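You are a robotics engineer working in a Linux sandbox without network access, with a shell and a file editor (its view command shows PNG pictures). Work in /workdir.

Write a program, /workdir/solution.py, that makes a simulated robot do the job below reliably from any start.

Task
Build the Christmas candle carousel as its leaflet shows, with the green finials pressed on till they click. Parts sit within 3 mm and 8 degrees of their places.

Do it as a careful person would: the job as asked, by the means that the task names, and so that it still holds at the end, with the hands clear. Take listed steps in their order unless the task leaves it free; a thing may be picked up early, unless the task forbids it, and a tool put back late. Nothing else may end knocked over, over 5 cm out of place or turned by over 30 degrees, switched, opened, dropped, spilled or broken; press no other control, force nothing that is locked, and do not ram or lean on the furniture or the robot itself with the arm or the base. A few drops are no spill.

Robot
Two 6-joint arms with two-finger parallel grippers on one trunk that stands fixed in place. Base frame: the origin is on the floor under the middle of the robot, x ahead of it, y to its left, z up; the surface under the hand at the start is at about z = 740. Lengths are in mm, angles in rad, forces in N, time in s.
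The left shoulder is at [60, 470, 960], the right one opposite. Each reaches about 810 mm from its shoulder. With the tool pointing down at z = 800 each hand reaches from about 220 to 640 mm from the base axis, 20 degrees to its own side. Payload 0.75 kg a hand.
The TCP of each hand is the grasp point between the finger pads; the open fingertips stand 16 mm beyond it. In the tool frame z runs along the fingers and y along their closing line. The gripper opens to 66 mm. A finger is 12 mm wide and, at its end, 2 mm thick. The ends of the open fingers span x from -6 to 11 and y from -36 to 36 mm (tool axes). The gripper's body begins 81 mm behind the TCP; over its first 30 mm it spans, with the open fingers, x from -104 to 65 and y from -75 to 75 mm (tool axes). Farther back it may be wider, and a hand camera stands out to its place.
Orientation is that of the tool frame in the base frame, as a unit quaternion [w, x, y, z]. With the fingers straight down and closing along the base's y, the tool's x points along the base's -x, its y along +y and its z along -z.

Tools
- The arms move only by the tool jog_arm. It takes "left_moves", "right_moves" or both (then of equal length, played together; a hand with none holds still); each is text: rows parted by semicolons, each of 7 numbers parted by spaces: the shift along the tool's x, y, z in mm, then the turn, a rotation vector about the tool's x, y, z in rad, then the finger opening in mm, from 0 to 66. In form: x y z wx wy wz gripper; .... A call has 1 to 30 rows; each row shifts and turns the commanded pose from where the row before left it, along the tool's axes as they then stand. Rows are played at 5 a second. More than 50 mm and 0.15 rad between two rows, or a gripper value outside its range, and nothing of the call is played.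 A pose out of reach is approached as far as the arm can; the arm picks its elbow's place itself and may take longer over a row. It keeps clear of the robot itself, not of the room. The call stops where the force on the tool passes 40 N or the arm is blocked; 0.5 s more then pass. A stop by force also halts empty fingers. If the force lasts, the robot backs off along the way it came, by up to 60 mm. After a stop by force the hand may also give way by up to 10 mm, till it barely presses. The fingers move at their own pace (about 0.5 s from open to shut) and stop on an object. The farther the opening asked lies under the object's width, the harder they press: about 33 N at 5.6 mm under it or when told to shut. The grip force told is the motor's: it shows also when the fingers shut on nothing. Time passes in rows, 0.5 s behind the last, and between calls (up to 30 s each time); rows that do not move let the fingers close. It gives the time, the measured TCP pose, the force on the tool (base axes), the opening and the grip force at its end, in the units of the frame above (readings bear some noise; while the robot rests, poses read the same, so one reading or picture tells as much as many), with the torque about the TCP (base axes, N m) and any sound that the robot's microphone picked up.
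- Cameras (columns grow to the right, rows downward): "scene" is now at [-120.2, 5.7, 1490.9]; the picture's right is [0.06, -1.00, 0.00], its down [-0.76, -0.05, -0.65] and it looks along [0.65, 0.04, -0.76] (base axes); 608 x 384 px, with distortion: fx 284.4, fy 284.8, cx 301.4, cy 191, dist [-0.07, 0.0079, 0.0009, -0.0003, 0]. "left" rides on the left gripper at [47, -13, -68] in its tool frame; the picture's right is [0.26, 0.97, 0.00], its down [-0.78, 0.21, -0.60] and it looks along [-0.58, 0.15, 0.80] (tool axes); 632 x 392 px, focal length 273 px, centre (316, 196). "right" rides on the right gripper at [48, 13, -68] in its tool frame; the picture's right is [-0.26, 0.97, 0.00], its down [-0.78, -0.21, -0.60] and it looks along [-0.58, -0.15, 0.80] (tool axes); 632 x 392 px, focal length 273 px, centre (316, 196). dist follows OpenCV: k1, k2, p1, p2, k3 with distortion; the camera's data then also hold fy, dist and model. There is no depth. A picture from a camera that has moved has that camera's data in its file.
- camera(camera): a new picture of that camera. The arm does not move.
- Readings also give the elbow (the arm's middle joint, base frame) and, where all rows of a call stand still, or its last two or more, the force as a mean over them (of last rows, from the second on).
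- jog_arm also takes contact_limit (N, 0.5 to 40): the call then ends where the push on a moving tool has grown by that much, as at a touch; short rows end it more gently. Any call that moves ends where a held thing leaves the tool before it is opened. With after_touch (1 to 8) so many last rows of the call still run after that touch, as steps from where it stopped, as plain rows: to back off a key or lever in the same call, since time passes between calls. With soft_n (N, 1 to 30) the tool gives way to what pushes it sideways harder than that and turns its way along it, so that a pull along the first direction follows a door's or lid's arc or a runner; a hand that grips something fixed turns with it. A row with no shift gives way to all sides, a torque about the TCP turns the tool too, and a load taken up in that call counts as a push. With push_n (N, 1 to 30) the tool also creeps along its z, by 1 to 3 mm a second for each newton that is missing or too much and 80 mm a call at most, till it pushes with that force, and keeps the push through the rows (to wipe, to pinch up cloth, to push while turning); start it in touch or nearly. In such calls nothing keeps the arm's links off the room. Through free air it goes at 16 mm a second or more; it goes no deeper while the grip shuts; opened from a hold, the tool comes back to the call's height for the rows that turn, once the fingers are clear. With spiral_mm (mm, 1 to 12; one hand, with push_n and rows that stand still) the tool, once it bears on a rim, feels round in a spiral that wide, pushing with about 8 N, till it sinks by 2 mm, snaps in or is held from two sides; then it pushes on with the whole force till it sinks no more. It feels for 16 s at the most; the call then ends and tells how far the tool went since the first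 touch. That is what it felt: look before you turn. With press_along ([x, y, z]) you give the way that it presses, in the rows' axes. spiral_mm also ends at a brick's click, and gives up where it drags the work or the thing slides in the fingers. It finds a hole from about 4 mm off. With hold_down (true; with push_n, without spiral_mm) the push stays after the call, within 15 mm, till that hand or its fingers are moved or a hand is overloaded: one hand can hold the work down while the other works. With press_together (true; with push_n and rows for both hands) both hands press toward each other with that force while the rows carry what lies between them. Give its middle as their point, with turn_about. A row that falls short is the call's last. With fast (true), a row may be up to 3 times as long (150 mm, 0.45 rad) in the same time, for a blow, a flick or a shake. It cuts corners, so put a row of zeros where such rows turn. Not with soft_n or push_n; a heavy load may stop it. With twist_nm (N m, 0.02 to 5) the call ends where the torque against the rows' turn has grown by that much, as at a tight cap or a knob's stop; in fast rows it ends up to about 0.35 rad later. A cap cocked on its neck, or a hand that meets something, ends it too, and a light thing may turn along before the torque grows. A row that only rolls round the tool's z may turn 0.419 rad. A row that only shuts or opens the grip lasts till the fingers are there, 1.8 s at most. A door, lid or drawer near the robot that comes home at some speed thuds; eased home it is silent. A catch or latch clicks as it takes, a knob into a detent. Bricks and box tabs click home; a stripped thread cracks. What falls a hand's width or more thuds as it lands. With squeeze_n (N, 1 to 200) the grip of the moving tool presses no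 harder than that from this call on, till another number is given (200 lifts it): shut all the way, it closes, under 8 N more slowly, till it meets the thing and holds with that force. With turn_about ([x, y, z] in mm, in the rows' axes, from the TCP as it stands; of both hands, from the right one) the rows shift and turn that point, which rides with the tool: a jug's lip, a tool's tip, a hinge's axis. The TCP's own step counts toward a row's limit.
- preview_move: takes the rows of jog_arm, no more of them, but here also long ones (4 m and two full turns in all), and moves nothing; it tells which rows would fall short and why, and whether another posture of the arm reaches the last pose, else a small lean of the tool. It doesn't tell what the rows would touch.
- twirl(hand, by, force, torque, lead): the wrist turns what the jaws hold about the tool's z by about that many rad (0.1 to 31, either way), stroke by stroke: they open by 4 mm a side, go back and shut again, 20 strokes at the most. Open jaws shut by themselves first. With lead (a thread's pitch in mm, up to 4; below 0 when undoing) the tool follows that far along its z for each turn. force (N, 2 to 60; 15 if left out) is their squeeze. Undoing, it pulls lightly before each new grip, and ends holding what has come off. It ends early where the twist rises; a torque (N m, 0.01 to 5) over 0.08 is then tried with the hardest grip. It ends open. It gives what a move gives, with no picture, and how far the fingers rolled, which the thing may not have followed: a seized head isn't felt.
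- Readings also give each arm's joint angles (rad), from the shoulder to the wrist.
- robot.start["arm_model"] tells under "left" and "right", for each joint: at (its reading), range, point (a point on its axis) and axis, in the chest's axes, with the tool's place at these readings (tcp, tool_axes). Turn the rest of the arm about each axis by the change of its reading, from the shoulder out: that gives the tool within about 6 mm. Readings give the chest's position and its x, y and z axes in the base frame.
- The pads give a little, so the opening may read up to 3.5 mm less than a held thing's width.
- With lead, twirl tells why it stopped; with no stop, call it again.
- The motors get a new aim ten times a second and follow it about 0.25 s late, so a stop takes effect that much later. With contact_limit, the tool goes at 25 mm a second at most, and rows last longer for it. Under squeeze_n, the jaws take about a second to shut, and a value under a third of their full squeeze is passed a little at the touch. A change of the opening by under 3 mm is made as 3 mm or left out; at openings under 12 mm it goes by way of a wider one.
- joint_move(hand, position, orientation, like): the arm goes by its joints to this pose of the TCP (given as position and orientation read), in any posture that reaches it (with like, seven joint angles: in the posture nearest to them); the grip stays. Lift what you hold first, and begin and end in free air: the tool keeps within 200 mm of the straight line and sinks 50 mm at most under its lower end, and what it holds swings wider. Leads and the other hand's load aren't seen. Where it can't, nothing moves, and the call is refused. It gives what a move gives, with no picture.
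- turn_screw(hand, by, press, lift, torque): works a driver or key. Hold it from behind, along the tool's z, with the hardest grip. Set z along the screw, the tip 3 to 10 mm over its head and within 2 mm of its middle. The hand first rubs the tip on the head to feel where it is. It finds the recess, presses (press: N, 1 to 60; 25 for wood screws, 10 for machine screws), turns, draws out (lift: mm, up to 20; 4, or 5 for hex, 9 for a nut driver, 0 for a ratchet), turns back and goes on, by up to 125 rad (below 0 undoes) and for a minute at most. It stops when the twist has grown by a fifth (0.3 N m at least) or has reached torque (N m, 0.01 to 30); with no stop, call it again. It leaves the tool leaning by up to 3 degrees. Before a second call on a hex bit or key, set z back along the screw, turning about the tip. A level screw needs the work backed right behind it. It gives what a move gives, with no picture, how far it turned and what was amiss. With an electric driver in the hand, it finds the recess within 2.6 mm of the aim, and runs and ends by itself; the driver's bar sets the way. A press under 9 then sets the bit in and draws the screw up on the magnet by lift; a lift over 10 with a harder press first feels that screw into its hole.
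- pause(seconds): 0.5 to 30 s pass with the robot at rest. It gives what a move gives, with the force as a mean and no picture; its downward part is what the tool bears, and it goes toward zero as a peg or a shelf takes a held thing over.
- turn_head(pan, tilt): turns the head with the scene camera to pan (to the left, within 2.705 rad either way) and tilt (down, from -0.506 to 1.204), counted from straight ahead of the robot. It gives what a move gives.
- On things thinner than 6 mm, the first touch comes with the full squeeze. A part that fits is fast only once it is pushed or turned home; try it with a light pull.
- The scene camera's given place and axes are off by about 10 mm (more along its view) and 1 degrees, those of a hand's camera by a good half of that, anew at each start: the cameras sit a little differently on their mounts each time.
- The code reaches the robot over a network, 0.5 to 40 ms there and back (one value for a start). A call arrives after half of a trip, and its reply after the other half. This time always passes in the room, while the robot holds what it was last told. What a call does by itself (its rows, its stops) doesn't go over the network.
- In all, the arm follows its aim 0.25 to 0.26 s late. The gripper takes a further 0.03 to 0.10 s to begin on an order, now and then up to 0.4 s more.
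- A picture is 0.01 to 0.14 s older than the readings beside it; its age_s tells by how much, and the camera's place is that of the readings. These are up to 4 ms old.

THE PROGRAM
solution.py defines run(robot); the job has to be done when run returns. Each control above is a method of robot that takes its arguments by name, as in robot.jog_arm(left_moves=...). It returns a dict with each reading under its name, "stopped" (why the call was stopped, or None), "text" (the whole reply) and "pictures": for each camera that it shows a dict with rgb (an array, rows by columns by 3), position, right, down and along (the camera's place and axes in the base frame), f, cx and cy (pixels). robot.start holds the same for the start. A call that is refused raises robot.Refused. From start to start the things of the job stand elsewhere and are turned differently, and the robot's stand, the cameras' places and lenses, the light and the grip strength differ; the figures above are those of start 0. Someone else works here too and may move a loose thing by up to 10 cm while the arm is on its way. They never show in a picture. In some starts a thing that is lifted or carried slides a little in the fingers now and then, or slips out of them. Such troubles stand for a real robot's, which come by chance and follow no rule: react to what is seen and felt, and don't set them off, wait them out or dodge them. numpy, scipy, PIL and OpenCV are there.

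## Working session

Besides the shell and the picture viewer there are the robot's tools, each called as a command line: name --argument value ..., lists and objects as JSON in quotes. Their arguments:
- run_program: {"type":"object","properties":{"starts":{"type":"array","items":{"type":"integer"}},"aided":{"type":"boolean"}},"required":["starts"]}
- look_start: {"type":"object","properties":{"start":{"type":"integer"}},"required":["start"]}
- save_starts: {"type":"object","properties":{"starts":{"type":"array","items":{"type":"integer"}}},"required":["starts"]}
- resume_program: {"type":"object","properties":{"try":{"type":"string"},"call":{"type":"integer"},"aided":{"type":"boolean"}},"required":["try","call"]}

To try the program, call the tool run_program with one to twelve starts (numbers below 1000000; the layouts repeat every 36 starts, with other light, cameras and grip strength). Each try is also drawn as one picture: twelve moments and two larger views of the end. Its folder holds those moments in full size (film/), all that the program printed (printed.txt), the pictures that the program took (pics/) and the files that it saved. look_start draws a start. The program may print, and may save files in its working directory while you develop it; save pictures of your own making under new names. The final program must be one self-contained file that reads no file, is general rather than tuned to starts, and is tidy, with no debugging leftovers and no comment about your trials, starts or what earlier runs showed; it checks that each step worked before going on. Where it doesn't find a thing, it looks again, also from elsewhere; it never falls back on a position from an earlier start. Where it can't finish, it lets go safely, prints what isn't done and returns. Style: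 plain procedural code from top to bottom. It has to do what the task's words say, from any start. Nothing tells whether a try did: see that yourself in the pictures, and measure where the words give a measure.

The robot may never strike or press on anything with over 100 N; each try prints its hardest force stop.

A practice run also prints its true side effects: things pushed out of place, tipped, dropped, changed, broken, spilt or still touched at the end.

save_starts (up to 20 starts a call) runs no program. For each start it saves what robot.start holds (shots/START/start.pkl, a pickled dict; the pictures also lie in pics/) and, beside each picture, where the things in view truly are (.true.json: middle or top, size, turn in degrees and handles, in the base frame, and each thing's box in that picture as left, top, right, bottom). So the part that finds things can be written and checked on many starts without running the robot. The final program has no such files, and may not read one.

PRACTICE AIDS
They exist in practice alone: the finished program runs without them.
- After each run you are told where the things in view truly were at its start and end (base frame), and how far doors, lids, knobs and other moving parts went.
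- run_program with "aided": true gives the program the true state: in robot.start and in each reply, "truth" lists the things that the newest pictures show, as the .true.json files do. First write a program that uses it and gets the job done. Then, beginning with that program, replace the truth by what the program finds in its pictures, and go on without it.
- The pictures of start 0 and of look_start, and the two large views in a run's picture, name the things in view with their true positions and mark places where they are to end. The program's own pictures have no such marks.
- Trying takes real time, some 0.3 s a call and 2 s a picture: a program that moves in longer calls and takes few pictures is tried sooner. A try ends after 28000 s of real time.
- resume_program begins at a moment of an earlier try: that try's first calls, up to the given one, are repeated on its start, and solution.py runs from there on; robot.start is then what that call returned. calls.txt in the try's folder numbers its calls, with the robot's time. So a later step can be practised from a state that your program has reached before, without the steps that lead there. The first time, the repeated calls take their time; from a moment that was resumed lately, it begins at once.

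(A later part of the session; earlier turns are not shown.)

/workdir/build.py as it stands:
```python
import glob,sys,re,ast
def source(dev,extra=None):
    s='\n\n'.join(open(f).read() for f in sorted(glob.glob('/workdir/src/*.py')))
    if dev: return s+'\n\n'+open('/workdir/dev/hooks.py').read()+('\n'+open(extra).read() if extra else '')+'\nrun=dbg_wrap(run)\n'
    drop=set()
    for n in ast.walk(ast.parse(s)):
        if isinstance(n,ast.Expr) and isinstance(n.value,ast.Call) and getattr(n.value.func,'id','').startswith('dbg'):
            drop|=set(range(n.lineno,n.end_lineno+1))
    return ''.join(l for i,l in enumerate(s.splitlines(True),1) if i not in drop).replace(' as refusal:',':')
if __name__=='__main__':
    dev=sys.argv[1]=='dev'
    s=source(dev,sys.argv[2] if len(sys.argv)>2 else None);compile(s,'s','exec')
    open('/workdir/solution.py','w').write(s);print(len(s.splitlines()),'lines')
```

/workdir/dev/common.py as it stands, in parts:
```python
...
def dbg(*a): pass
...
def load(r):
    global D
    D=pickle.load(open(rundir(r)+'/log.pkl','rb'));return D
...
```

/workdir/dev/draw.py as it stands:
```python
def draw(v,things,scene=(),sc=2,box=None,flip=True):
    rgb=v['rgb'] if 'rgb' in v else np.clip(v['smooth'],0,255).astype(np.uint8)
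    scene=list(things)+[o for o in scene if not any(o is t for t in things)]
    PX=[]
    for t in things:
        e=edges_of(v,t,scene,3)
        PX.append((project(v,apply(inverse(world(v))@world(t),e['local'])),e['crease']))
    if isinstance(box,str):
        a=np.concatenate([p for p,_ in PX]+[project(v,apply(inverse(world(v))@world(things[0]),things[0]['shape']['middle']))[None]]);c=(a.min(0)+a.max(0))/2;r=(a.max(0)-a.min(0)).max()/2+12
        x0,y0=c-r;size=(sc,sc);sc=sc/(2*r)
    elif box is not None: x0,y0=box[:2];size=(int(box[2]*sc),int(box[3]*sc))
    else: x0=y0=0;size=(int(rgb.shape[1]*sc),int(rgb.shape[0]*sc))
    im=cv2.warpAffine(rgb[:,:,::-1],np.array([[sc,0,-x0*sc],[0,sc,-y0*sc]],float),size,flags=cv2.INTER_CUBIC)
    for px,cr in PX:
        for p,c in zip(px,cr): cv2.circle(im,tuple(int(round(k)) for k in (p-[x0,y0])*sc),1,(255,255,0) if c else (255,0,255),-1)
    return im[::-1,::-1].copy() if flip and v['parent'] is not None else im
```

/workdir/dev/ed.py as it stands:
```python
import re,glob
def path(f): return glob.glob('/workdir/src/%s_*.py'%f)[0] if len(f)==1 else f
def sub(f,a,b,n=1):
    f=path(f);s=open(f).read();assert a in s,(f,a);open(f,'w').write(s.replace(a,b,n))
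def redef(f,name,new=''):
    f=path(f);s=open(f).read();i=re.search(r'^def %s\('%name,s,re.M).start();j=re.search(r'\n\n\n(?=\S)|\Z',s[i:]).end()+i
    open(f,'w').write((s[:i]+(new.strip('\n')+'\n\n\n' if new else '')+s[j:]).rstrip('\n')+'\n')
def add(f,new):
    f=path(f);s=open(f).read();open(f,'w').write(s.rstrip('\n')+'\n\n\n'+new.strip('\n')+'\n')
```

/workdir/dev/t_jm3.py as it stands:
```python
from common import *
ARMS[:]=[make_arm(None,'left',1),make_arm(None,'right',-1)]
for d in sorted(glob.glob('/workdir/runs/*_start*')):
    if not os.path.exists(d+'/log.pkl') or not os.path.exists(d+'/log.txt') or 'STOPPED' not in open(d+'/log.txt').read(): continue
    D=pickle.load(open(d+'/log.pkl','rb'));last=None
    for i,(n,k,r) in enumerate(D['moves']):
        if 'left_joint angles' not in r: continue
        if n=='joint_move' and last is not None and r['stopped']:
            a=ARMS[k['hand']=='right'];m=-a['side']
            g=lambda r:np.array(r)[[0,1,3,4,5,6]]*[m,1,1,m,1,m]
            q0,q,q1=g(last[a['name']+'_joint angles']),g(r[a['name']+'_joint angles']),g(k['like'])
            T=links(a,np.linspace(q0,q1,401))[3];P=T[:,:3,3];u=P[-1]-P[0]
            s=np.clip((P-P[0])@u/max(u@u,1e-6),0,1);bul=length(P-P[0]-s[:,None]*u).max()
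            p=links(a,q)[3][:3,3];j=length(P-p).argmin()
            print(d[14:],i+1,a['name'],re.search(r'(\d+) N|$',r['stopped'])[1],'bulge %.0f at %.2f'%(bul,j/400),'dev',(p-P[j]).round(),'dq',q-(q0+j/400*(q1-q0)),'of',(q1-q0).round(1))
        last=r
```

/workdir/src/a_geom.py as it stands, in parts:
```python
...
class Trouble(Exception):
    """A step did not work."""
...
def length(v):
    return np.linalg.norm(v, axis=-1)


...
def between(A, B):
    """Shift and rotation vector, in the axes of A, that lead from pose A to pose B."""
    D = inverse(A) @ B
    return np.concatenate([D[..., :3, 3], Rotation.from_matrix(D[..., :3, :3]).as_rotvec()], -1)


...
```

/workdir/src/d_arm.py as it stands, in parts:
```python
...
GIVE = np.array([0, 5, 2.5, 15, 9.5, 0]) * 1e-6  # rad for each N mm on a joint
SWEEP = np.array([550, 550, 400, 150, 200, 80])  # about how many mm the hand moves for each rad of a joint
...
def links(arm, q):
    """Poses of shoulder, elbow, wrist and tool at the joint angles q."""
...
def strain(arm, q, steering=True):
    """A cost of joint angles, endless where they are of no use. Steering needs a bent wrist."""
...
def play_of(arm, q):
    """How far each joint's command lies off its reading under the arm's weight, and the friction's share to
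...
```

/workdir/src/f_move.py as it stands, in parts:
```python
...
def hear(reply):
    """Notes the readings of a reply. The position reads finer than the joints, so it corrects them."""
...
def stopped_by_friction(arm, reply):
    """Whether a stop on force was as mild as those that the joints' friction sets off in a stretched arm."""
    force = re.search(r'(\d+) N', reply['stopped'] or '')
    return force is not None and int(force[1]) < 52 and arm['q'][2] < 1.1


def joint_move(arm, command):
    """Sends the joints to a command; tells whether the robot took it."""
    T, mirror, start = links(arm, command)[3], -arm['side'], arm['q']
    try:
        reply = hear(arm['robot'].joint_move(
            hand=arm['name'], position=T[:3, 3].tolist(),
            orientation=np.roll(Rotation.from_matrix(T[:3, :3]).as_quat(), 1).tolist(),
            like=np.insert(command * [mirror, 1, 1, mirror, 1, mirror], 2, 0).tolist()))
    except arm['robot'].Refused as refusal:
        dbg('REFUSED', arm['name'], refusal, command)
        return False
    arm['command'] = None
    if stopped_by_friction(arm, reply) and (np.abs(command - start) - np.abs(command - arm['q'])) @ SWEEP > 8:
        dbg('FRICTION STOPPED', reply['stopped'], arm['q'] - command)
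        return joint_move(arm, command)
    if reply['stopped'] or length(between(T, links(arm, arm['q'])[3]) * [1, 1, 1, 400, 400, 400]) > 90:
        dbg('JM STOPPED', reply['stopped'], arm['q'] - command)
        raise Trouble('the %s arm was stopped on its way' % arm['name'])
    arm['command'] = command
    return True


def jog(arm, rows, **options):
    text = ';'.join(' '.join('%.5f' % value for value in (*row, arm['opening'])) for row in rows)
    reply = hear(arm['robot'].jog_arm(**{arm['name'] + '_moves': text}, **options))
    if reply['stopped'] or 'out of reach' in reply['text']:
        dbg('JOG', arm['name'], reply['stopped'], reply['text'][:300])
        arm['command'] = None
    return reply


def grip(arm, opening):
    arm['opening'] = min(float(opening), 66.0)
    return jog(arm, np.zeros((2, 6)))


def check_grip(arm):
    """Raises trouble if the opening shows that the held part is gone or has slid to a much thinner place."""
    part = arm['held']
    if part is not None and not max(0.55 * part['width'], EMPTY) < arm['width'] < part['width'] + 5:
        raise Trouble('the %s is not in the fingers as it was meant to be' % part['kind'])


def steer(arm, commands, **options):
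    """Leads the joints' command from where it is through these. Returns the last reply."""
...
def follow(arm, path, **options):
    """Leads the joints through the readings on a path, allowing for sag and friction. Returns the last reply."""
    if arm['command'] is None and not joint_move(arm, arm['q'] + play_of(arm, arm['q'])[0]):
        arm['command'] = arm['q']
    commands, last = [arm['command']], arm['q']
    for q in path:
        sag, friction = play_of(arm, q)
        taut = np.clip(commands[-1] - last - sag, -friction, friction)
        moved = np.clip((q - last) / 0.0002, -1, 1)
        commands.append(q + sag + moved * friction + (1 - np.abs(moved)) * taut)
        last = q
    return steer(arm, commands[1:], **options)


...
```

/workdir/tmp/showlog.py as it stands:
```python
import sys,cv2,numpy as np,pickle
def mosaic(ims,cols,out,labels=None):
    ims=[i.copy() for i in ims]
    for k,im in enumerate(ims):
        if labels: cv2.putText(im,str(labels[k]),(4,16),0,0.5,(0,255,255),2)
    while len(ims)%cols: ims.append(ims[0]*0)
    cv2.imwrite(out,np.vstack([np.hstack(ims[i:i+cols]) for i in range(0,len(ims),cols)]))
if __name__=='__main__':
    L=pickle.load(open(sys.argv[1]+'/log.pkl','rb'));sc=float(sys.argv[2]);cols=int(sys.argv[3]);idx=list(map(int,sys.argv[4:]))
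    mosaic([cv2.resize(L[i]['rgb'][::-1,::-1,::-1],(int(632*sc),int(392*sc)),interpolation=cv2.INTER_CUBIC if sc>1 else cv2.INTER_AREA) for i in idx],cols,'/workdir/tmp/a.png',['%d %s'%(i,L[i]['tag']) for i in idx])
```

```bash
cd /workdir/dev; export OMP_NUM_THREADS=1; sed "s#runs/\*_start#runs/038_start#" t_jm3.py > t_jm3b.py; python3 t_jm3b.py; python3 - <<'E'
from common import *
D=load('38_241')
for i,(n,k,r) in enumerate(D['moves']):
    if 'time' in r: print(i,n,np.round(k.get('like',[]),3),r['time'],r['right_joint angles'],r['right_position'],r['right_contact_force'],r.get('heard'))
E
```

```text
038_start241 3 right 43 bulge 73 at 0.18 dev [  9. -18. -29.] dq [-0.02  0.01  0.05  0.01  0.01 -0.01] of [-0.6 -1.   0.7  0.1  0.6 -0.1]
0 pause [] 1286.2 [1.175, 1.159, 0.0, 0.513, -0.19, 0.628, 0.267] [368.0, 210.3, 864.4] [-9.0, -22.6, 2.7] None
2 joint_move [ 0.58  0.16  0.    1.25 -0.09  1.22  0.13] 1287.5 [1.045, 0.988, 0.0, 0.695, -0.164, 0.747, 0.232] [436.3, 134.9, 893.3] [-9.3, -13.2, 0.6] None
3 joint_move [ 0.58  0.16  0.    1.25 -0.09  1.22  0.13] 1289.2 [0.588, 0.204, 0.0, 1.255, -0.096, 1.21, 0.134] [492.5, -202.7, 1098.3] [13.2, 9.1, 4.1] None
4 joint_move [-0.   -0.77  0.    2.    0.    1.8  -0.  ] 1290.9 [0.003, -0.752, 0.0, 1.998, -0.002, 1.796, 0.0] [202.6, -469.9, 1116.7] [5.9, 1.7, 5.1] None
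6 joint_move [ 0.59  0.2   0.    1.25 -0.1   1.21  0.14] 1292.8 [0.588, 0.204, 0.0, 1.262, -0.098, 1.216, 0.134] [490.9, -204.2, 1095.2] [-10.6, -7.7, -5.8] None
7 joint_move [ 0.82  0.58  0.    0.95 -0.14  0.97  0.19] 1293.9 [0.822, 0.583, 0.0, 0.969, -0.131, 0.979, 0.187] [504.2, -23.8, 1021.5] [-12.9, -13.8, -3.4] None
8 joint_move [ 0.94  0.77  0.    0.8  -0.15  0.86  0.21] 1294.8 [0.941, 0.773, 0.0, 0.82, -0.154, 0.864, 0.213] [478.2, 64.7, 973.1] [-12.3, -17.1, -2.0] None
9 joint_move [ 1.06  0.96  0.    0.65 -0.17  0.74  0.24] 1295.8 [1.058, 0.963, 0.0, 0.674, -0.168, 0.745, 0.234] [431.8, 144.2, 920.1] [-12.1, -21.3, -0.3] None
10 joint_move [ 1.18  1.15  0.    0.5  -0.19  0.62  0.27] 1296.7 [1.178, 1.157, 0.0, 0.518, -0.195, 0.634, 0.269] [367.0, 209.0, 862.3] [-8.6, -23.3, 3.5] None
11 joint_move [ 0.47 -0.02  0.    1.4  -0.07  1.33  0.1 ] 1298.7 [0.471, 0.014, 0.0, 1.401, -0.079, 1.33, 0.105] [456.3, -284.9, 1122.1] [12.9, 6.8, 6.1] None
12 joint_move [ 0.59  0.2   0.    1.25 -0.1   1.21  0.14] 1299.7 [0.588, 0.202, 0.0, 1.262, -0.098, 1.218, 0.131] [490.8, -204.4, 1095.3] [-10.1, -7.3, -5.4] None
13 joint_move [ 0.82  0.58  0.    0.95 -0.14  0.97  0.19] 1300.8 [0.82, 0.585, 0.0, 0.962, -0.127, 0.986, 0.182] [504.8, -24.1, 1021.5] [-13.4, -13.8, -3.4] None
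14 joint_move [ 0.94  0.77  0.    0.8  -0.15  0.86  0.21] 1301.8 [0.939, 0.773, 0.0, 0.82, -0.15, 0.862, 0.209] [478.7, 64.7, 973.3] [-12.6, -17.0, -1.9] None
15 joint_move [ 1.06  0.96  0.    0.65 -0.17  0.74  0.24] 1302.7 [1.059, 0.97, 0.0, 0.658, -0.173, 0.757, 0.243] [432.0, 144.2, 919.6] [-11.5, -21.3, -0.3] None
16 joint_move [ 1.18  1.15  0.    0.5  -0.19  0.62  0.27] 1303.6 [1.176, 1.155, 0.0, 0.524, -0.19, 0.628, 0.269] [367.0, 209.4, 862.7] [-8.6, -23.3, 1.9] None
17 joint_move [ 0.29 -0.3   0.    1.63 -0.05  1.51  0.07] 1305.9 [0.293, -0.272, 0.0, 1.623, -0.044, 1.508, 0.066] [373.6, -384.5, 1138.6] [9.3, 5.3, 4.9] None
18 joint_move [ 0.59  0.2   0.    1.25 -0.1   1.21  0.14] 1307.2 [0.588, 0.204, 0.0, 1.258, -0.098, 1.22, 0.133] [491.2, -204.6, 1095.5] [-10.8, -8.6, -6.3] None
19 joint_move [ 0.82  0.58  0.    0.95 -0.14  0.97  0.19] 1308.3 [0.82, 0.586, 0.0, 0.96, -0.129, 0.988, 0.185] [504.5, -24.0, 1021.6] [-12.4, -13.9, -3.8] None
20 joint_move [ 0.94  0.77  0.    0.8  -0.15  0.86  0.21] 1309.3 [0.939, 0.773, 0.0, 0.819, -0.15, 0.864, 0.208] [478.9, 64.2, 973.1] [-13.3, -17.7, -2.9] None
21 joint_move [ 1.06  0.96  0.    0.65 -0.17  0.74  0.24] 1310.2 [1.058, 0.96, 0.0, 0.679, -0.164, 0.742, 0.236] [431.6, 143.7, 919.9] [-11.6, -21.4, -0.2] None
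22 joint_move [ 1.18  1.15  0.    0.5  -0.19  0.62  0.27] 1311.1 [1.176, 1.159, 0.0, 0.515, -0.192, 0.634, 0.267] [367.1, 209.5, 862.4] [-9.2, -22.8, 2.0] None
23 joint_move [ 0.17 -0.49  0.    1.78 -0.03  1.63  0.04] 1313.7 [0.18, -0.463, 0.0, 1.775, -0.031, 1.621, 0.038] [307.6, -431.4, 1136.7] [8.6, 3.1, 6.9] None
24 joint_move [ 0.59  0.2   0.    1.25 -0.1   1.21  0.14] 1315.2 [0.586, 0.204, 0.0, 1.26, -0.093, 1.218, 0.129] [491.0, -205.0, 1095.2] [-10.1, -8.2, -5.7] None
25 joint_move [ 0.82  0.58  0.    0.95 -0.14  0.97  0.19] 1316.3 [0.824, 0.59, 0.0, 0.955, -0.131, 0.995, 0.185] [504.0, -23.5, 1021.3] [-12.7, -12.7, -4.5] None
26 joint_move [ 0.94  0.77  0.    0.8  -0.15  0.86  0.21] 1317.2 [0.941, 0.777, 0.0, 0.812, -0.15, 0.871, 0.209] [478.7, 64.7, 973.5] [-13.1, -18.0, -1.9] None
27 joint_move [ 1.06  0.96  0.    0.65 -0.17  0.74  0.24] 1318.1 [1.059, 0.969, 0.0, 0.66, -0.175, 0.756, 0.237] [431.8, 144.4, 920.2] [-12.0, -21.1, -1.0] None
28 joint_move [ 1.18  1.15  0.    0.5  -0.19  0.62  0.27] 1319.1 [1.175, 1.159, 0.0, 0.517, -0.183, 0.632, 0.258] [366.9, 209.7, 862.1] [-10.2, -24.6, 3.1] None
29 joint_move [-0.   -0.77  0.    2.    0.    1.8  -0.  ] 1322.0 [-0.002, -0.749, 0.0, 1.997, 0.005, 1.799, -0.003] [202.7, -469.4, 1116.7] [6.8, 1.8, 5.1] None
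```

```bash
cd /workdir/dev; export OMP_NUM_THREADS=1; cat > t_jm5.py <<'E'
from common import *
rows=[]
for d in sorted(glob.glob('/workdir/runs/03[467]_start*')):
    D=pickle.load(open(d+'/log.pkl','rb'));M=D['moves']
    for (n0,k0,r0),(n1,k1,r1) in zip(M,M[1:]):
        if n0==n1=='joint_move' and k0['hand']==k1['hand'] and not r0['stopped'] and not r1['stopped']:
            c0,q0,c1=np.array(k0['like']),np.array(r0[k0['hand']+'_joint angles']),np.array(k1['like'])
            dd=np.abs(c1-c0)
            if dd[1]>1.3*np.delete(dd,1).max(): rows.append((r1['time']-r0['time'],dd[1],abs(c1-q0)[1]-dd[1],int(d.split('start')[-1])))
R=np.array(rows);print(len(R),np.percentile(R[:,2],[5,50,95]))
print(least_squares(lambda x:R[:,0]-x[0]-x[1]*R[:,1]-x[2]*R[:,2],[.7,1.1,0],loss='soft_l1',f_scale=.06).x)
E
python3 t_jm5.py
```

```text
2660 [-0.05 -0.01  0.  ]
[0.73 1.12 0.07]
```

```bash
cd /workdir/dev; export OMP_NUM_THREADS=1; python3 - <<'E'
from ed import *
add('d','''
def command_for(arm, q, ways=0):
    """The command at which the joints read q while they bear against their friction by these shares, from -1 to 1."""
    sag, friction = play_of(arm, q)
    return q + sag + np.clip(ways, -1, 1) * friction
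''')
redef('f','joint_move','''
def joint_move(arm, command):
    """Sends the joints to a command; returns the reply, or None if the robot refuses."""
    T, mirror = links(arm, command)[3], -arm['side']
    try:
        reply = hear(arm['robot'].joint_move(
            hand=arm['name'], position=T[:3, 3].tolist(),
            orientation=np.roll(Rotation.from_matrix(T[:3, :3]).as_quat(), 1).tolist(),
            like=np.insert(command * [mirror, 1, 1, mirror, 1, mirror], 2, 0).tolist()))
    except arm['robot'].Refused as refusal:
        dbg('REFUSED', arm['name'], refusal, command)
        return None
    dbg(reply['stopped'] and ('FRICTION STOPPED' if stopped_by_friction(arm, reply) else 'JM STOPPED', reply['stopped'][:70], arm['q'] - command))
    if stopped_by_friction(arm, reply):
        arm['command'] = arm['q']
    elif reply['stopped'] or length(between(T, links(arm, arm['q'])[3]) * [1, 1, 1, 400, 400, 400]) > 90:
        arm['command'] = None
        raise Trouble('the %s arm was stopped on its way' % arm['name'])
    else:
        arm['command'] = command
    return reply


def turn_joints(arm, q):
    """Turns the joints to q, first taking up their play so that all set off together; tells whether the robot took
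    the move. After a stop by friction it goes on as long as it makes headway."""
    while True:
        way = q - arm['q']
        taut = command_for(arm, arm['q'], 0.6 * np.sign(way))
        if arm['command'] is None or np.abs(taut - arm['command']) @ SWEEP > 15:
            joint_move(arm, taut)
        reply = joint_move(arm, command_for(arm, q, np.sign(way)))
        if not (reply and reply['stopped']):
            return bool(reply)
        if (np.abs(way) - np.abs(q - arm['q'])) @ SWEEP < 8:
            raise Trouble('the %s arm makes no headway' % arm['name'])
''')
sub('f',"joint_move(arm, arm['q'] + play_of(arm, arm['q'])[0])","joint_move(arm, command_for(arm, arm['q']))")
sub('f',"""    sag, friction = play_of(arm, q)
    if joint_move(arm, q + sag + np.sign(q - arm['q']) * friction):
""","""    if turn_joints(arm, q):
""")
sub('k',"""        sag, friction = play_of(arm, q)
        steer(arm, [q + sag + push * arms * GIVE + friction * np.clip(arms / 50, -1, 1)])
""","""        steer(arm, [command_for(arm, q, arms / 50) + push * arms * GIVE])
""")
redef('f','swing','''
def swing(arm, q, halvings=6):
    """Turns all joints evenly to q; tells whether they went. What does not go as one joint move goes in rows or in
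    halves."""
    check_grip(arm)
    path = np.linspace(arm['q'], q, int(np.abs((q - arm['q']) * [3, 3, 2, 1, 1, 1]).max() / 0.08) + 3)
    if not strays(arm, path):
        if turn_joints(arm, q):
            return True
        if np.isfinite(strain(arm, path)).all():
            if follow(arm, path[1:])['stopped']:
                raise Trouble('the %s arm was stopped on its way' % arm['name'])
            return np.abs(arm['q'] - q).max() < 0.05
    return halvings and swing(arm, path.mean(0), halvings - 1) and swing(arm, q, halvings - 1)
''')
redef('f','strays','''
def strays(arm, path):
    """Whether the tool strays so far from the straight way on this path of the joints, or tips its load so much, that
    a joint move might take another way."""
    poses = links(arm, path)[3]
    off = poses - np.linspace(poses[0], poses[-1], len(path))
    return (length(off[:, :3, 3]).max() > 150 or off[:, 2, 3].min() < -35
            or arm['held'] is not None and length(off[:, 2, :3]).max() > 0.14)
''')
E
cd ..; python3 build.py dev; sed -n 1,60p dev/mock.py | cut -c1-170 | head -50
```

```text
2336 lines
# mock.py RUN [fast] : plays solution on a kinematic stand-in built from that run's found state
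import sys,os,pickle,copy,glob
sys.path.insert(0,'/workdir');import build
import common as C
from common import np,cv2,Rotation
class Mock:
    class Refused(Exception): pass
    def __init__(s,things,sur):
        s.th=things;s.sur=sur[:1];s.t=0;s.n=0;s.hook=lambda s:None
        s.arms=[C.make_arm(None,'left',1),C.make_arm(None,'right',-1)]
        for a in s.arms: a.update(q=C.PARKED.copy(),width=66.,command=C.PARKED.copy())
        s.start=s.reply()
    def reply(s,text=''):
        s.n+=1;s.hook(s);r=dict(stopped=None,text=text,time=s.t)
        for a in s.arms:
            n,m=a['name'],-a['side'];T=C.links(a,a['q'])[3]
            if a['held']: C.hang(a['held'],None,T@a['rel'])
            r.update({n+'_joint angles':np.insert(a['q']*[m,1,1,m,1,m],2,0).tolist(),n+'_position':T[:3,3].tolist(),n+'_gripper_width':a['width'],n+'_contact_force':[0,0,
        return r
    def go(s,a,c):
        a['command']=c;sag,fr=C.play_of(a,c);sag,fr=C.play_of(a,c-sag);a['q']=np.clip(a['q'],c-sag-fr,c-sag+fr)
    def pause(s,seconds): return s.reply()
    def turn_head(s,pan,tilt): return s.reply()
    def joint_move(s,hand,position,orientation,like):
        a=s.arms[hand=='right'];m=-a['side'];s.go(a,np.delete(like,2)*[m,1,1,m,1,m]);s.t+=2;return s.reply()
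    def jog_arm(s,left_moves=None,right_moves=None,push_n=None,**k):
        a=s.arms[left_moves is None];T=C.links(a,a['command'])[3];rows=[np.array(x.split(),float) for x in (left_moves or right_moves).split(';')]
        assert len(rows)<=30
        for x in rows:
            assert C.length(x[:3])<=50 and C.length(x[3:6])<=.15 and 0<=x[6]<=66,x
            T=T@C.twist(x[:6]);s.t+=.2
            if x[:6].any(): s.go(a,C.joints_for(a,T,np.sign(a['q'][4])))
        s.reply();T=C.links(a,a['q'])[3];s.t+=.5
        if x[6]>a['width']+1:
            p=a['held'];a.update(held=None,width=x[6])
            if p and p['kind']!='base' and C.length((C.world(p)-s.the('base')['T'])[:2,3])<100: C.hang(p,s.the('base'),C.rise(1)@C.world(p))
        elif x[6]<1 and not a['held']:
            pad=C.apply(T,[2.5,0,11]);p=min([t for t in s.th if t['kind'] not in('rack','board','leaflet')],key=lambda t:C.distances(pad,[t]));a['width']=0.
            if C.distances(pad,[p])<1:
                ys=np.arange(-33,33,.5);a.update(held=p,rel=C.inverse(T)@C.world(p),width=.5*(C.distances(pad+ys[:,None]*T[:3,1],[p])<.01).sum()-1)
        elif not a['held']: a['width']=x[6]
        r=s.reply()
        if x[6]==4 and C.distances(C.apply(T,[2.5,0,6]),[t for t in s.th if t['kind']=='finial'])<5: r['heard']='snap'
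        return r
    def the(s,k): return [t for t in s.th if t['kind']==k][0]
    def camera(s,camera):
        th=s.sur+s.th
        if camera=='scene': T=C.shift([-120,0,1490])@C.ry(.85+np.pi/2)@C.rz(-np.pi/2)
        else: a=s.arms[camera=='right'];tool=C.links(a,a['q'])[3];T=tool@a['mount'];th=th+[C.node(tool,C.finger_shape(a['width']))]
        v=C.node(T,f=273.,centre=np.array([315.5,195.5]));rays=C.sight(v,C.grid(range(392),range(632))[:,::-1])
```

```bash
cd /workdir; export OMP_NUM_THREADS=1; timeout 560 python3 dev/mock.py 21_16 fast 2>&1 | tail -8 | cut -c1-200
```

```text
[c970 v239] END calls 970 robot s 1227.20 real 241.20 cpu 241.35
```

```bash
cd /workdir && ls && wc -l src/* solution.py && cat chk && cat lg
```

```text
build.py
chk
dev
lg
old
pics
runs
shots
solution.py
src
start0
tmp
   106 src/a_geom.py
    95 src/b_shapes.py
   277 src/c_vision.py
    95 src/d_arm.py
    91 src/e_clear.py
   265 src/f_move.py
    86 src/g_look.py
   334 src/h_find.py
   158 src/i_calibrate.py
   279 src/j_plan.py
   230 src/k_skills.py
   256 src/z_main.py
  2336 solution.py
  4608 total
#!/bin/bash
cd /workdir/runs; grep 'HEARD\|TROUBLE\|STOPPED\|rescue\|clearing' $1_*/log.txt | grep -v 'HEARD snap$' | sed 's/.log.txt//;s/^..._start//;s/  */ /g' | cut -c1-130; for d in $1_*; do echo -n "${d#*start}:$(grep -c 'HEARD snap' $d/log.txt) "; done; echo; date
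#!/bin/bash
# lg RUN [from-pattern]
f=$(ls -d /workdir/runs/$(printf %03d ${1%_*})_*start${1#*_})/log.txt
sed -n "/${2:-.}/,\$p" $f | grep -v "^  \|^Trace\|^$\|${X:-settle}" | sed 's/np.float64//g;s/  */ /g;s/\[ /[/g;s/ \]/]/g' | cut -c1-${W:-190}
```

```bash
cd /workdir && cat src/f_move.py
```

```text
# ---------------------------------------------------------------- moving the arms

def hear(reply):
    """Notes the readings of a reply. The position reads finer than the joints, so it corrects them."""
    for arm in ARMS:
        name, mirror = arm['name'], -arm['side']
        q = np.array(reply[name + '_joint angles'])[[0, 1, 3, 4, 5, 6]] * [mirror, 1, 1, mirror, 1, mirror]
        q += (reply[name + '_position'] - links(arm, q)[3][:3, 3]) @ np.linalg.pinv(levers(arm, q))
        arm.update(q=q, width=reply[name + '_gripper_width'])
    SOUNDS.extend((reply.get('heard') or '').replace(',', ' ').split())
    dbg(reply.get('heard') and ('HEARD', reply['heard']) or None)
    return reply


def stopped_by_friction(arm, reply):
    """Whether a stop on force was as mild as those that the joints' friction sets off in a stretched arm."""
    force = re.search(r'(\d+) N', reply['stopped'] or '')
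    return force is not None and int(force[1]) < 52 and arm['q'][2] < 1.1


def joint_move(arm, command):
    """Sends the joints to a command; returns the reply, or None if the robot refuses."""
    T, mirror = links(arm, command)[3], -arm['side']
    try:
        reply = hear(arm['robot'].joint_move(
            hand=arm['name'], position=T[:3, 3].tolist(),
            orientation=np.roll(Rotation.from_matrix(T[:3, :3]).as_quat(), 1).tolist(),
            like=np.insert(command * [mirror, 1, 1, mirror, 1, mirror], 2, 0).tolist()))
    except arm['robot'].Refused as refusal:
        dbg('REFUSED', arm['name'], refusal, command)
        return None
    dbg(reply['stopped'] and ('FRICTION STOPPED' if stopped_by_friction(arm, reply) else 'JM STOPPED', reply['stopped'][:70], arm['q'] - command))
    if stopped_by_friction(arm, reply):
        arm['command'] = arm['q']
    elif reply['stopped'] or length(between(T, links(arm, arm['q'])[3]) * [1, 1, 1, 400, 400, 400]) > 90:
        arm['command'] = None
        raise Trouble('the %s arm was stopped on its way' % arm['name'])
    else:
        arm['command'] = command
    return reply


def turn_joints(arm, q):
    """Turns the joints to q, first taking up their play so that all set off together; tells whether the robot took
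    the move. After a stop by friction it goes on as long as it makes headway."""
    while True:
        way = q - arm['q']
        taut = command_for(arm, arm['q'], 0.6 * np.sign(way))
        if arm['command'] is None or np.abs(taut - arm['command']) @ SWEEP > 15:
            joint_move(arm, taut)
        reply = joint_move(arm, command_for(arm, q, np.sign(way)))
        if not (reply and reply['stopped']):
            return bool(reply)
        if (np.abs(way) - np.abs(q - arm['q'])) @ SWEEP < 8:
            raise Trouble('the %s arm makes no headway' % arm['name'])


def jog(arm, rows, **options):
    text = ';'.join(' '.join('%.5f' % value for value in (*row, arm['opening'])) for row in rows)
    reply = hear(arm['robot'].jog_arm(**{arm['name'] + '_moves': text}, **options))
    if reply['stopped'] or 'out of reach' in reply['text']:
        dbg('JOG', arm['name'], reply['stopped'], reply['text'][:300])
        arm['command'] = None
    return reply


def grip(arm, opening):
    arm['opening'] = min(float(opening), 66.0)
    return jog(arm, np.zeros((2, 6)))


def check_grip(arm):
    """Raises trouble if the opening shows that the held part is gone or has slid to a much thinner place."""
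    part = arm['held']
    if part is not None and not max(0.55 * part['width'], EMPTY) < arm['width'] < part['width'] + 5:
        raise Trouble('the %s is not in the fingers as it was meant to be' % part['kind'])


def steer(arm, commands, **options):
    """Leads the joints' command from where it is through these. Returns the last reply."""
    poses = links(arm, [arm['command'], *commands])[3]
    rows = []
    for start, end in zip(poses, poses[1:]):
        step = between(start, end)
        count = int(max(length(step[:3]) / 49, length(step[3:]) / 0.148)) + 1
        rows += [between(twist(step * k / count), twist(step * (k + 1) / count)) for k in range(count)]
    arm['command'] = commands[-1]
    for first in range(0, len(rows), 30):
        reply = jog(arm, rows[first:first + 30], **options)
        if arm['command'] is None:
            break
    return reply


def follow(arm, path, **options):
    """Leads the joints through the readings on a path, allowing for sag and friction. Returns the last reply."""
    if arm['command'] is None and not joint_move(arm, command_for(arm, arm['q'])):
        arm['command'] = arm['q']
    commands, last = [arm['command']], arm['q']
    for q in path:
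        sag, friction = play_of(arm, q)
        taut = np.clip(commands[-1] - last - sag, -friction, friction)
        moved = np.clip((q - last) / 0.0002, -1, 1)
        commands.append(q + sag + moved * friction + (1 - np.abs(moved)) * taut)
        last = q
    return steer(arm, commands[1:], **options)


def glide(arm, T, pace=8.0, **options):
    """Moves the tool straight to T, by so many mm a row."""
    start = tool_at(arm, arm['q'])
    step = between(start, T)
    count = int(max(length(step[:3]), 150 * length(step[3:])) / pace) + 2
    shares = np.arange(1, count + 1) / count
    poses = np.array([start @ twist(step * share) for share in 1.5 * shares - 0.5 * shares ** 2])
    path = joints_for(arm, poses, wrist_bent(arm, arm['q']))
    if np.abs(np.diff(np.r_[[arm['q']], path], axis=0)).max() > 0.6:
        raise Trouble('the wrist cannot follow')
    return follow(arm, path, **options)


def settle(arm, T, pace):
    """Glides to T and aims beyond it while the tool falls short; returns by how much it misses in the end."""
    aim = T
    for good_enough in (1.1, 1.1, 2.2, 2.2, 2.2):
        glide(arm, aim, pace)
        miss = (T - tool_at(arm, arm['q']))[:3, 3]
        dbg('  settle', miss)
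        if arm['command'] is None or length(miss * [1, 1, 0.5]) < good_enough and length(miss) < 3:
            break
        aim = shift(np.clip(0.4 * miss, -1, 1)) @ aim
    return length(miss)


def at_ease(arm, q):
    """Whether the arm at q is neither stretched nor folded back over its own shoulder."""
    wrist, tool = links(arm, np.r_[0, q[1:]])[2:]
    return q[2] > 0.4 and min(wrist[0, 3], tool[0, 3]) > arm['shoulder'][0] + 40


def detours(arm, q):
    """Joint readings that have the hand ever farther up and away from where it is at q."""
    T, raising = tool_at(arm, q), np.array([0, -1, 0.25, 0, 0, 0])
    homeward = shift(70 * unit((arm['shoulder'] - T[:3, 3]) * [1, 1, 0]))
    moved = joints_for(arm, np.array([rise(60) @ T, rise(130) @ T, rise(40) @ T @ rise(-80), T @ rise(-90),
                                      homeward @ rise(30) @ T]), wrist_bent(arm, q))
    folded = np.r_[q[0], PARKED[1:3], q[3:]]
    found = np.array([q + 0.15 * raising, *moved[:2], q + 0.35 * raising, *moved[2:], q + 0.6 * raising, folded])
    return [q] + [stop for stop in np.clip(found, LOWEST + 0.1, HIGHEST - 0.1) if at_ease(arm, stop)]


def freedom(trip, stops):
    """The least room on the way through the stops, as a share of what is needed: less near the trip's ends, and more
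    between the stops, where the arm sways."""
    arm = trip['arm']
    passed = np.concatenate([np.linspace(a, b, int(np.abs((b - a) * [3, 3, 2, 1, 1, 0.6]).max() / 0.04) + 2)[1:]
                             for a, b in zip(stops, stops[1:])])
    away = np.abs(passed[:, None] - [*trip['ends'], *stops]) @ SWEEP
    needed = np.clip(away[:, :2] / 8, trip['wanted'], 12).min(1)
    sway = np.clip(away.min(1, keepdims=True) / 80 - 0.5, 0, 1.5)
    return (room(arm, passed, arm['width'], trip['things'], arm['held'], 14, sway) / needed).min()


def explore(trip, least):
    """Grows a tree of ways with this much freedom from each end of a trip; returns the stops on a way through both,
    or None if they do not meet."""
    chance = np.random.default_rng(len(FAILED_HOLDS))
    trees = [[[q]] for q in trip['ends']]
    for number in range(900):
        own, other = trees[number % 2], trees[1 - number % 2]
        way = own[int(len(own) * chance.random() ** 0.7)]
        q = np.clip(way[-1] + chance.normal(size=6) * chance.choice((8, 20, 50)) / SWEEP, LOWEST + 0.1, HIGHEST - 0.1)
        if at_ease(trip['arm'], q) and freedom(trip, [way[-1], q]) > least:
            own.append(way + [q])
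            onward = min(other, key=lambda way: np.abs(way[-1] - q) @ SWEEP)
            if freedom(trip, [q, onward[-1]]) > least:
                stops = (own[-1] + onward[::-1])[::1 - 2 * (number % 2)]
                for k in reversed(range(1, len(stops) - 1)):
                    if freedom(trip, [stops[k - 1], stops[k + 1]]) > least:
                        del stops[k]
                return stops
    return None


def route(arm, goal, least_detour=0):
    """Joint readings to pass on a free way to the goal, or None if there is none."""
    things, ends = obstacles() + arm_bulk(other_arm(arm)), np.array([arm['q'], goal])
    trip = dict(arm=arm, things=things, ends=ends,
                wanted=np.clip(0.7 * room(arm, ends, arm['width'], things, arm['held'], 14), 0.5, 10))
    outward, inward = detours(arm, arm['q']), detours(arm, goal)
    best, most = None, 0.3
    pairs = grid(*(range(min(least_detour, len(ways) - 1), len(ways)) for ways in (outward, inward)))
    for first, second in sorted(pairs.astype(int).tolist(), key=sum):
        stops = [arm['q']] + [outward[first]] * (first > 0) + [inward[second]] * (second > 0) + [goal]
        share = freedom(trip, stops)
        if share > most:
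            best, most = stops, share
        if most >= 1:
            break
    dbg(most < 1 and ('route room', arm['name'], most, trip['wanted']))
    for least in (0.7, 0.4):
        stops = most < least and explore(trip, least)
        if stops:
            dbg('explored', least, len(stops))
            best, most = stops, least
    return best and best[1:]


def strays(arm, path):
    """Whether the tool strays so far from the straight way on this path of the joints, or tips its load so much, that
    a joint move might take another way."""
    poses = links(arm, path)[3]
    off = poses - np.linspace(poses[0], poses[-1], len(path))
    return (length(off[:, :3, 3]).max() > 150 or off[:, 2, 3].min() < -35
            or arm['held'] is not None and length(off[:, 2, :3]).max() > 0.14)


def swing(arm, q, halvings=6):
    """Turns all joints evenly to q; tells whether they went. What does not go as one joint move goes in rows or in
    halves."""
    check_grip(arm)
    path = np.linspace(arm['q'], q, int(np.abs((q - arm['q']) * [3, 3, 2, 1, 1, 1]).max() / 0.08) + 3)
    if not strays(arm, path):
        if turn_joints(arm, q):
            return True
        if np.isfinite(strain(arm, path)).all():
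            if follow(arm, path[1:])['stopped']:
                raise Trouble('the %s arm was stopped on its way' % arm['name'])
            return np.abs(arm['q'] - q).max() < 0.05
    return halvings and swing(arm, path.mean(0), halvings - 1) and swing(arm, q, halvings - 1)


def travel(arm, goal):
    """Moves the arm through free air to these joint readings."""
    for least_detour in (0, 1, 3, 5):
        stops = route(arm, goal, least_detour)
        if stops is None and least_detour < 3:
            get_clear(arm)
        if stops and all(swing(arm, q) for q in stops):
            arm['trim'] = np.eye(4)
            if length((tool_at(arm, arm['q']) - tool_at(arm, goal))[:3, 3]) > 9:
                dbg('ARRIVAL', arm['q'] - goal)
                swing(arm, goal)
                dbg('ARRIVAL then', arm['q'] - goal)
            return
    raise Trouble('there is no free way for the %s arm' % arm['name'])


def get_clear(arm):
    """Draws the hand a short way straight out from among the things, if it is that near them."""
    if room(arm, arm['q'], arm['width'], obstacles(), arm['held']) < 4:
        T, up = tool_at(arm, arm['q']), np.array([0, 0, 1])
        ways = unit([up, -T[:3, 2], up - T[:3, 2], arm['shoulder'] - T[:3, 3]])
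        q = joints_for(arm, shift(np.multiply.outer(range(4, 41, 4), ways)) @ T, wrist_bent(arm, arm['q']))
        gaps = room(arm, q, arm['width'], obstacles(), arm['held']) - np.isinf(strain(arm, q, steering=False))
        dbg('get clear', arm['name'], gaps.sum(0))
        glide(arm, shift(40 * ways[gaps.sum(0).argmax()]) @ T, 4.0)


def park(arm):
    """Draws an arm back, and first the other one if that is in its way."""
    if np.abs(arm['q'] - PARKED).max() > 0.1:
        if other_arm(arm)['held'] is None and route(arm, PARKED) is None:
            travel(other_arm(arm), PARKED)
        travel(arm, PARKED)
```

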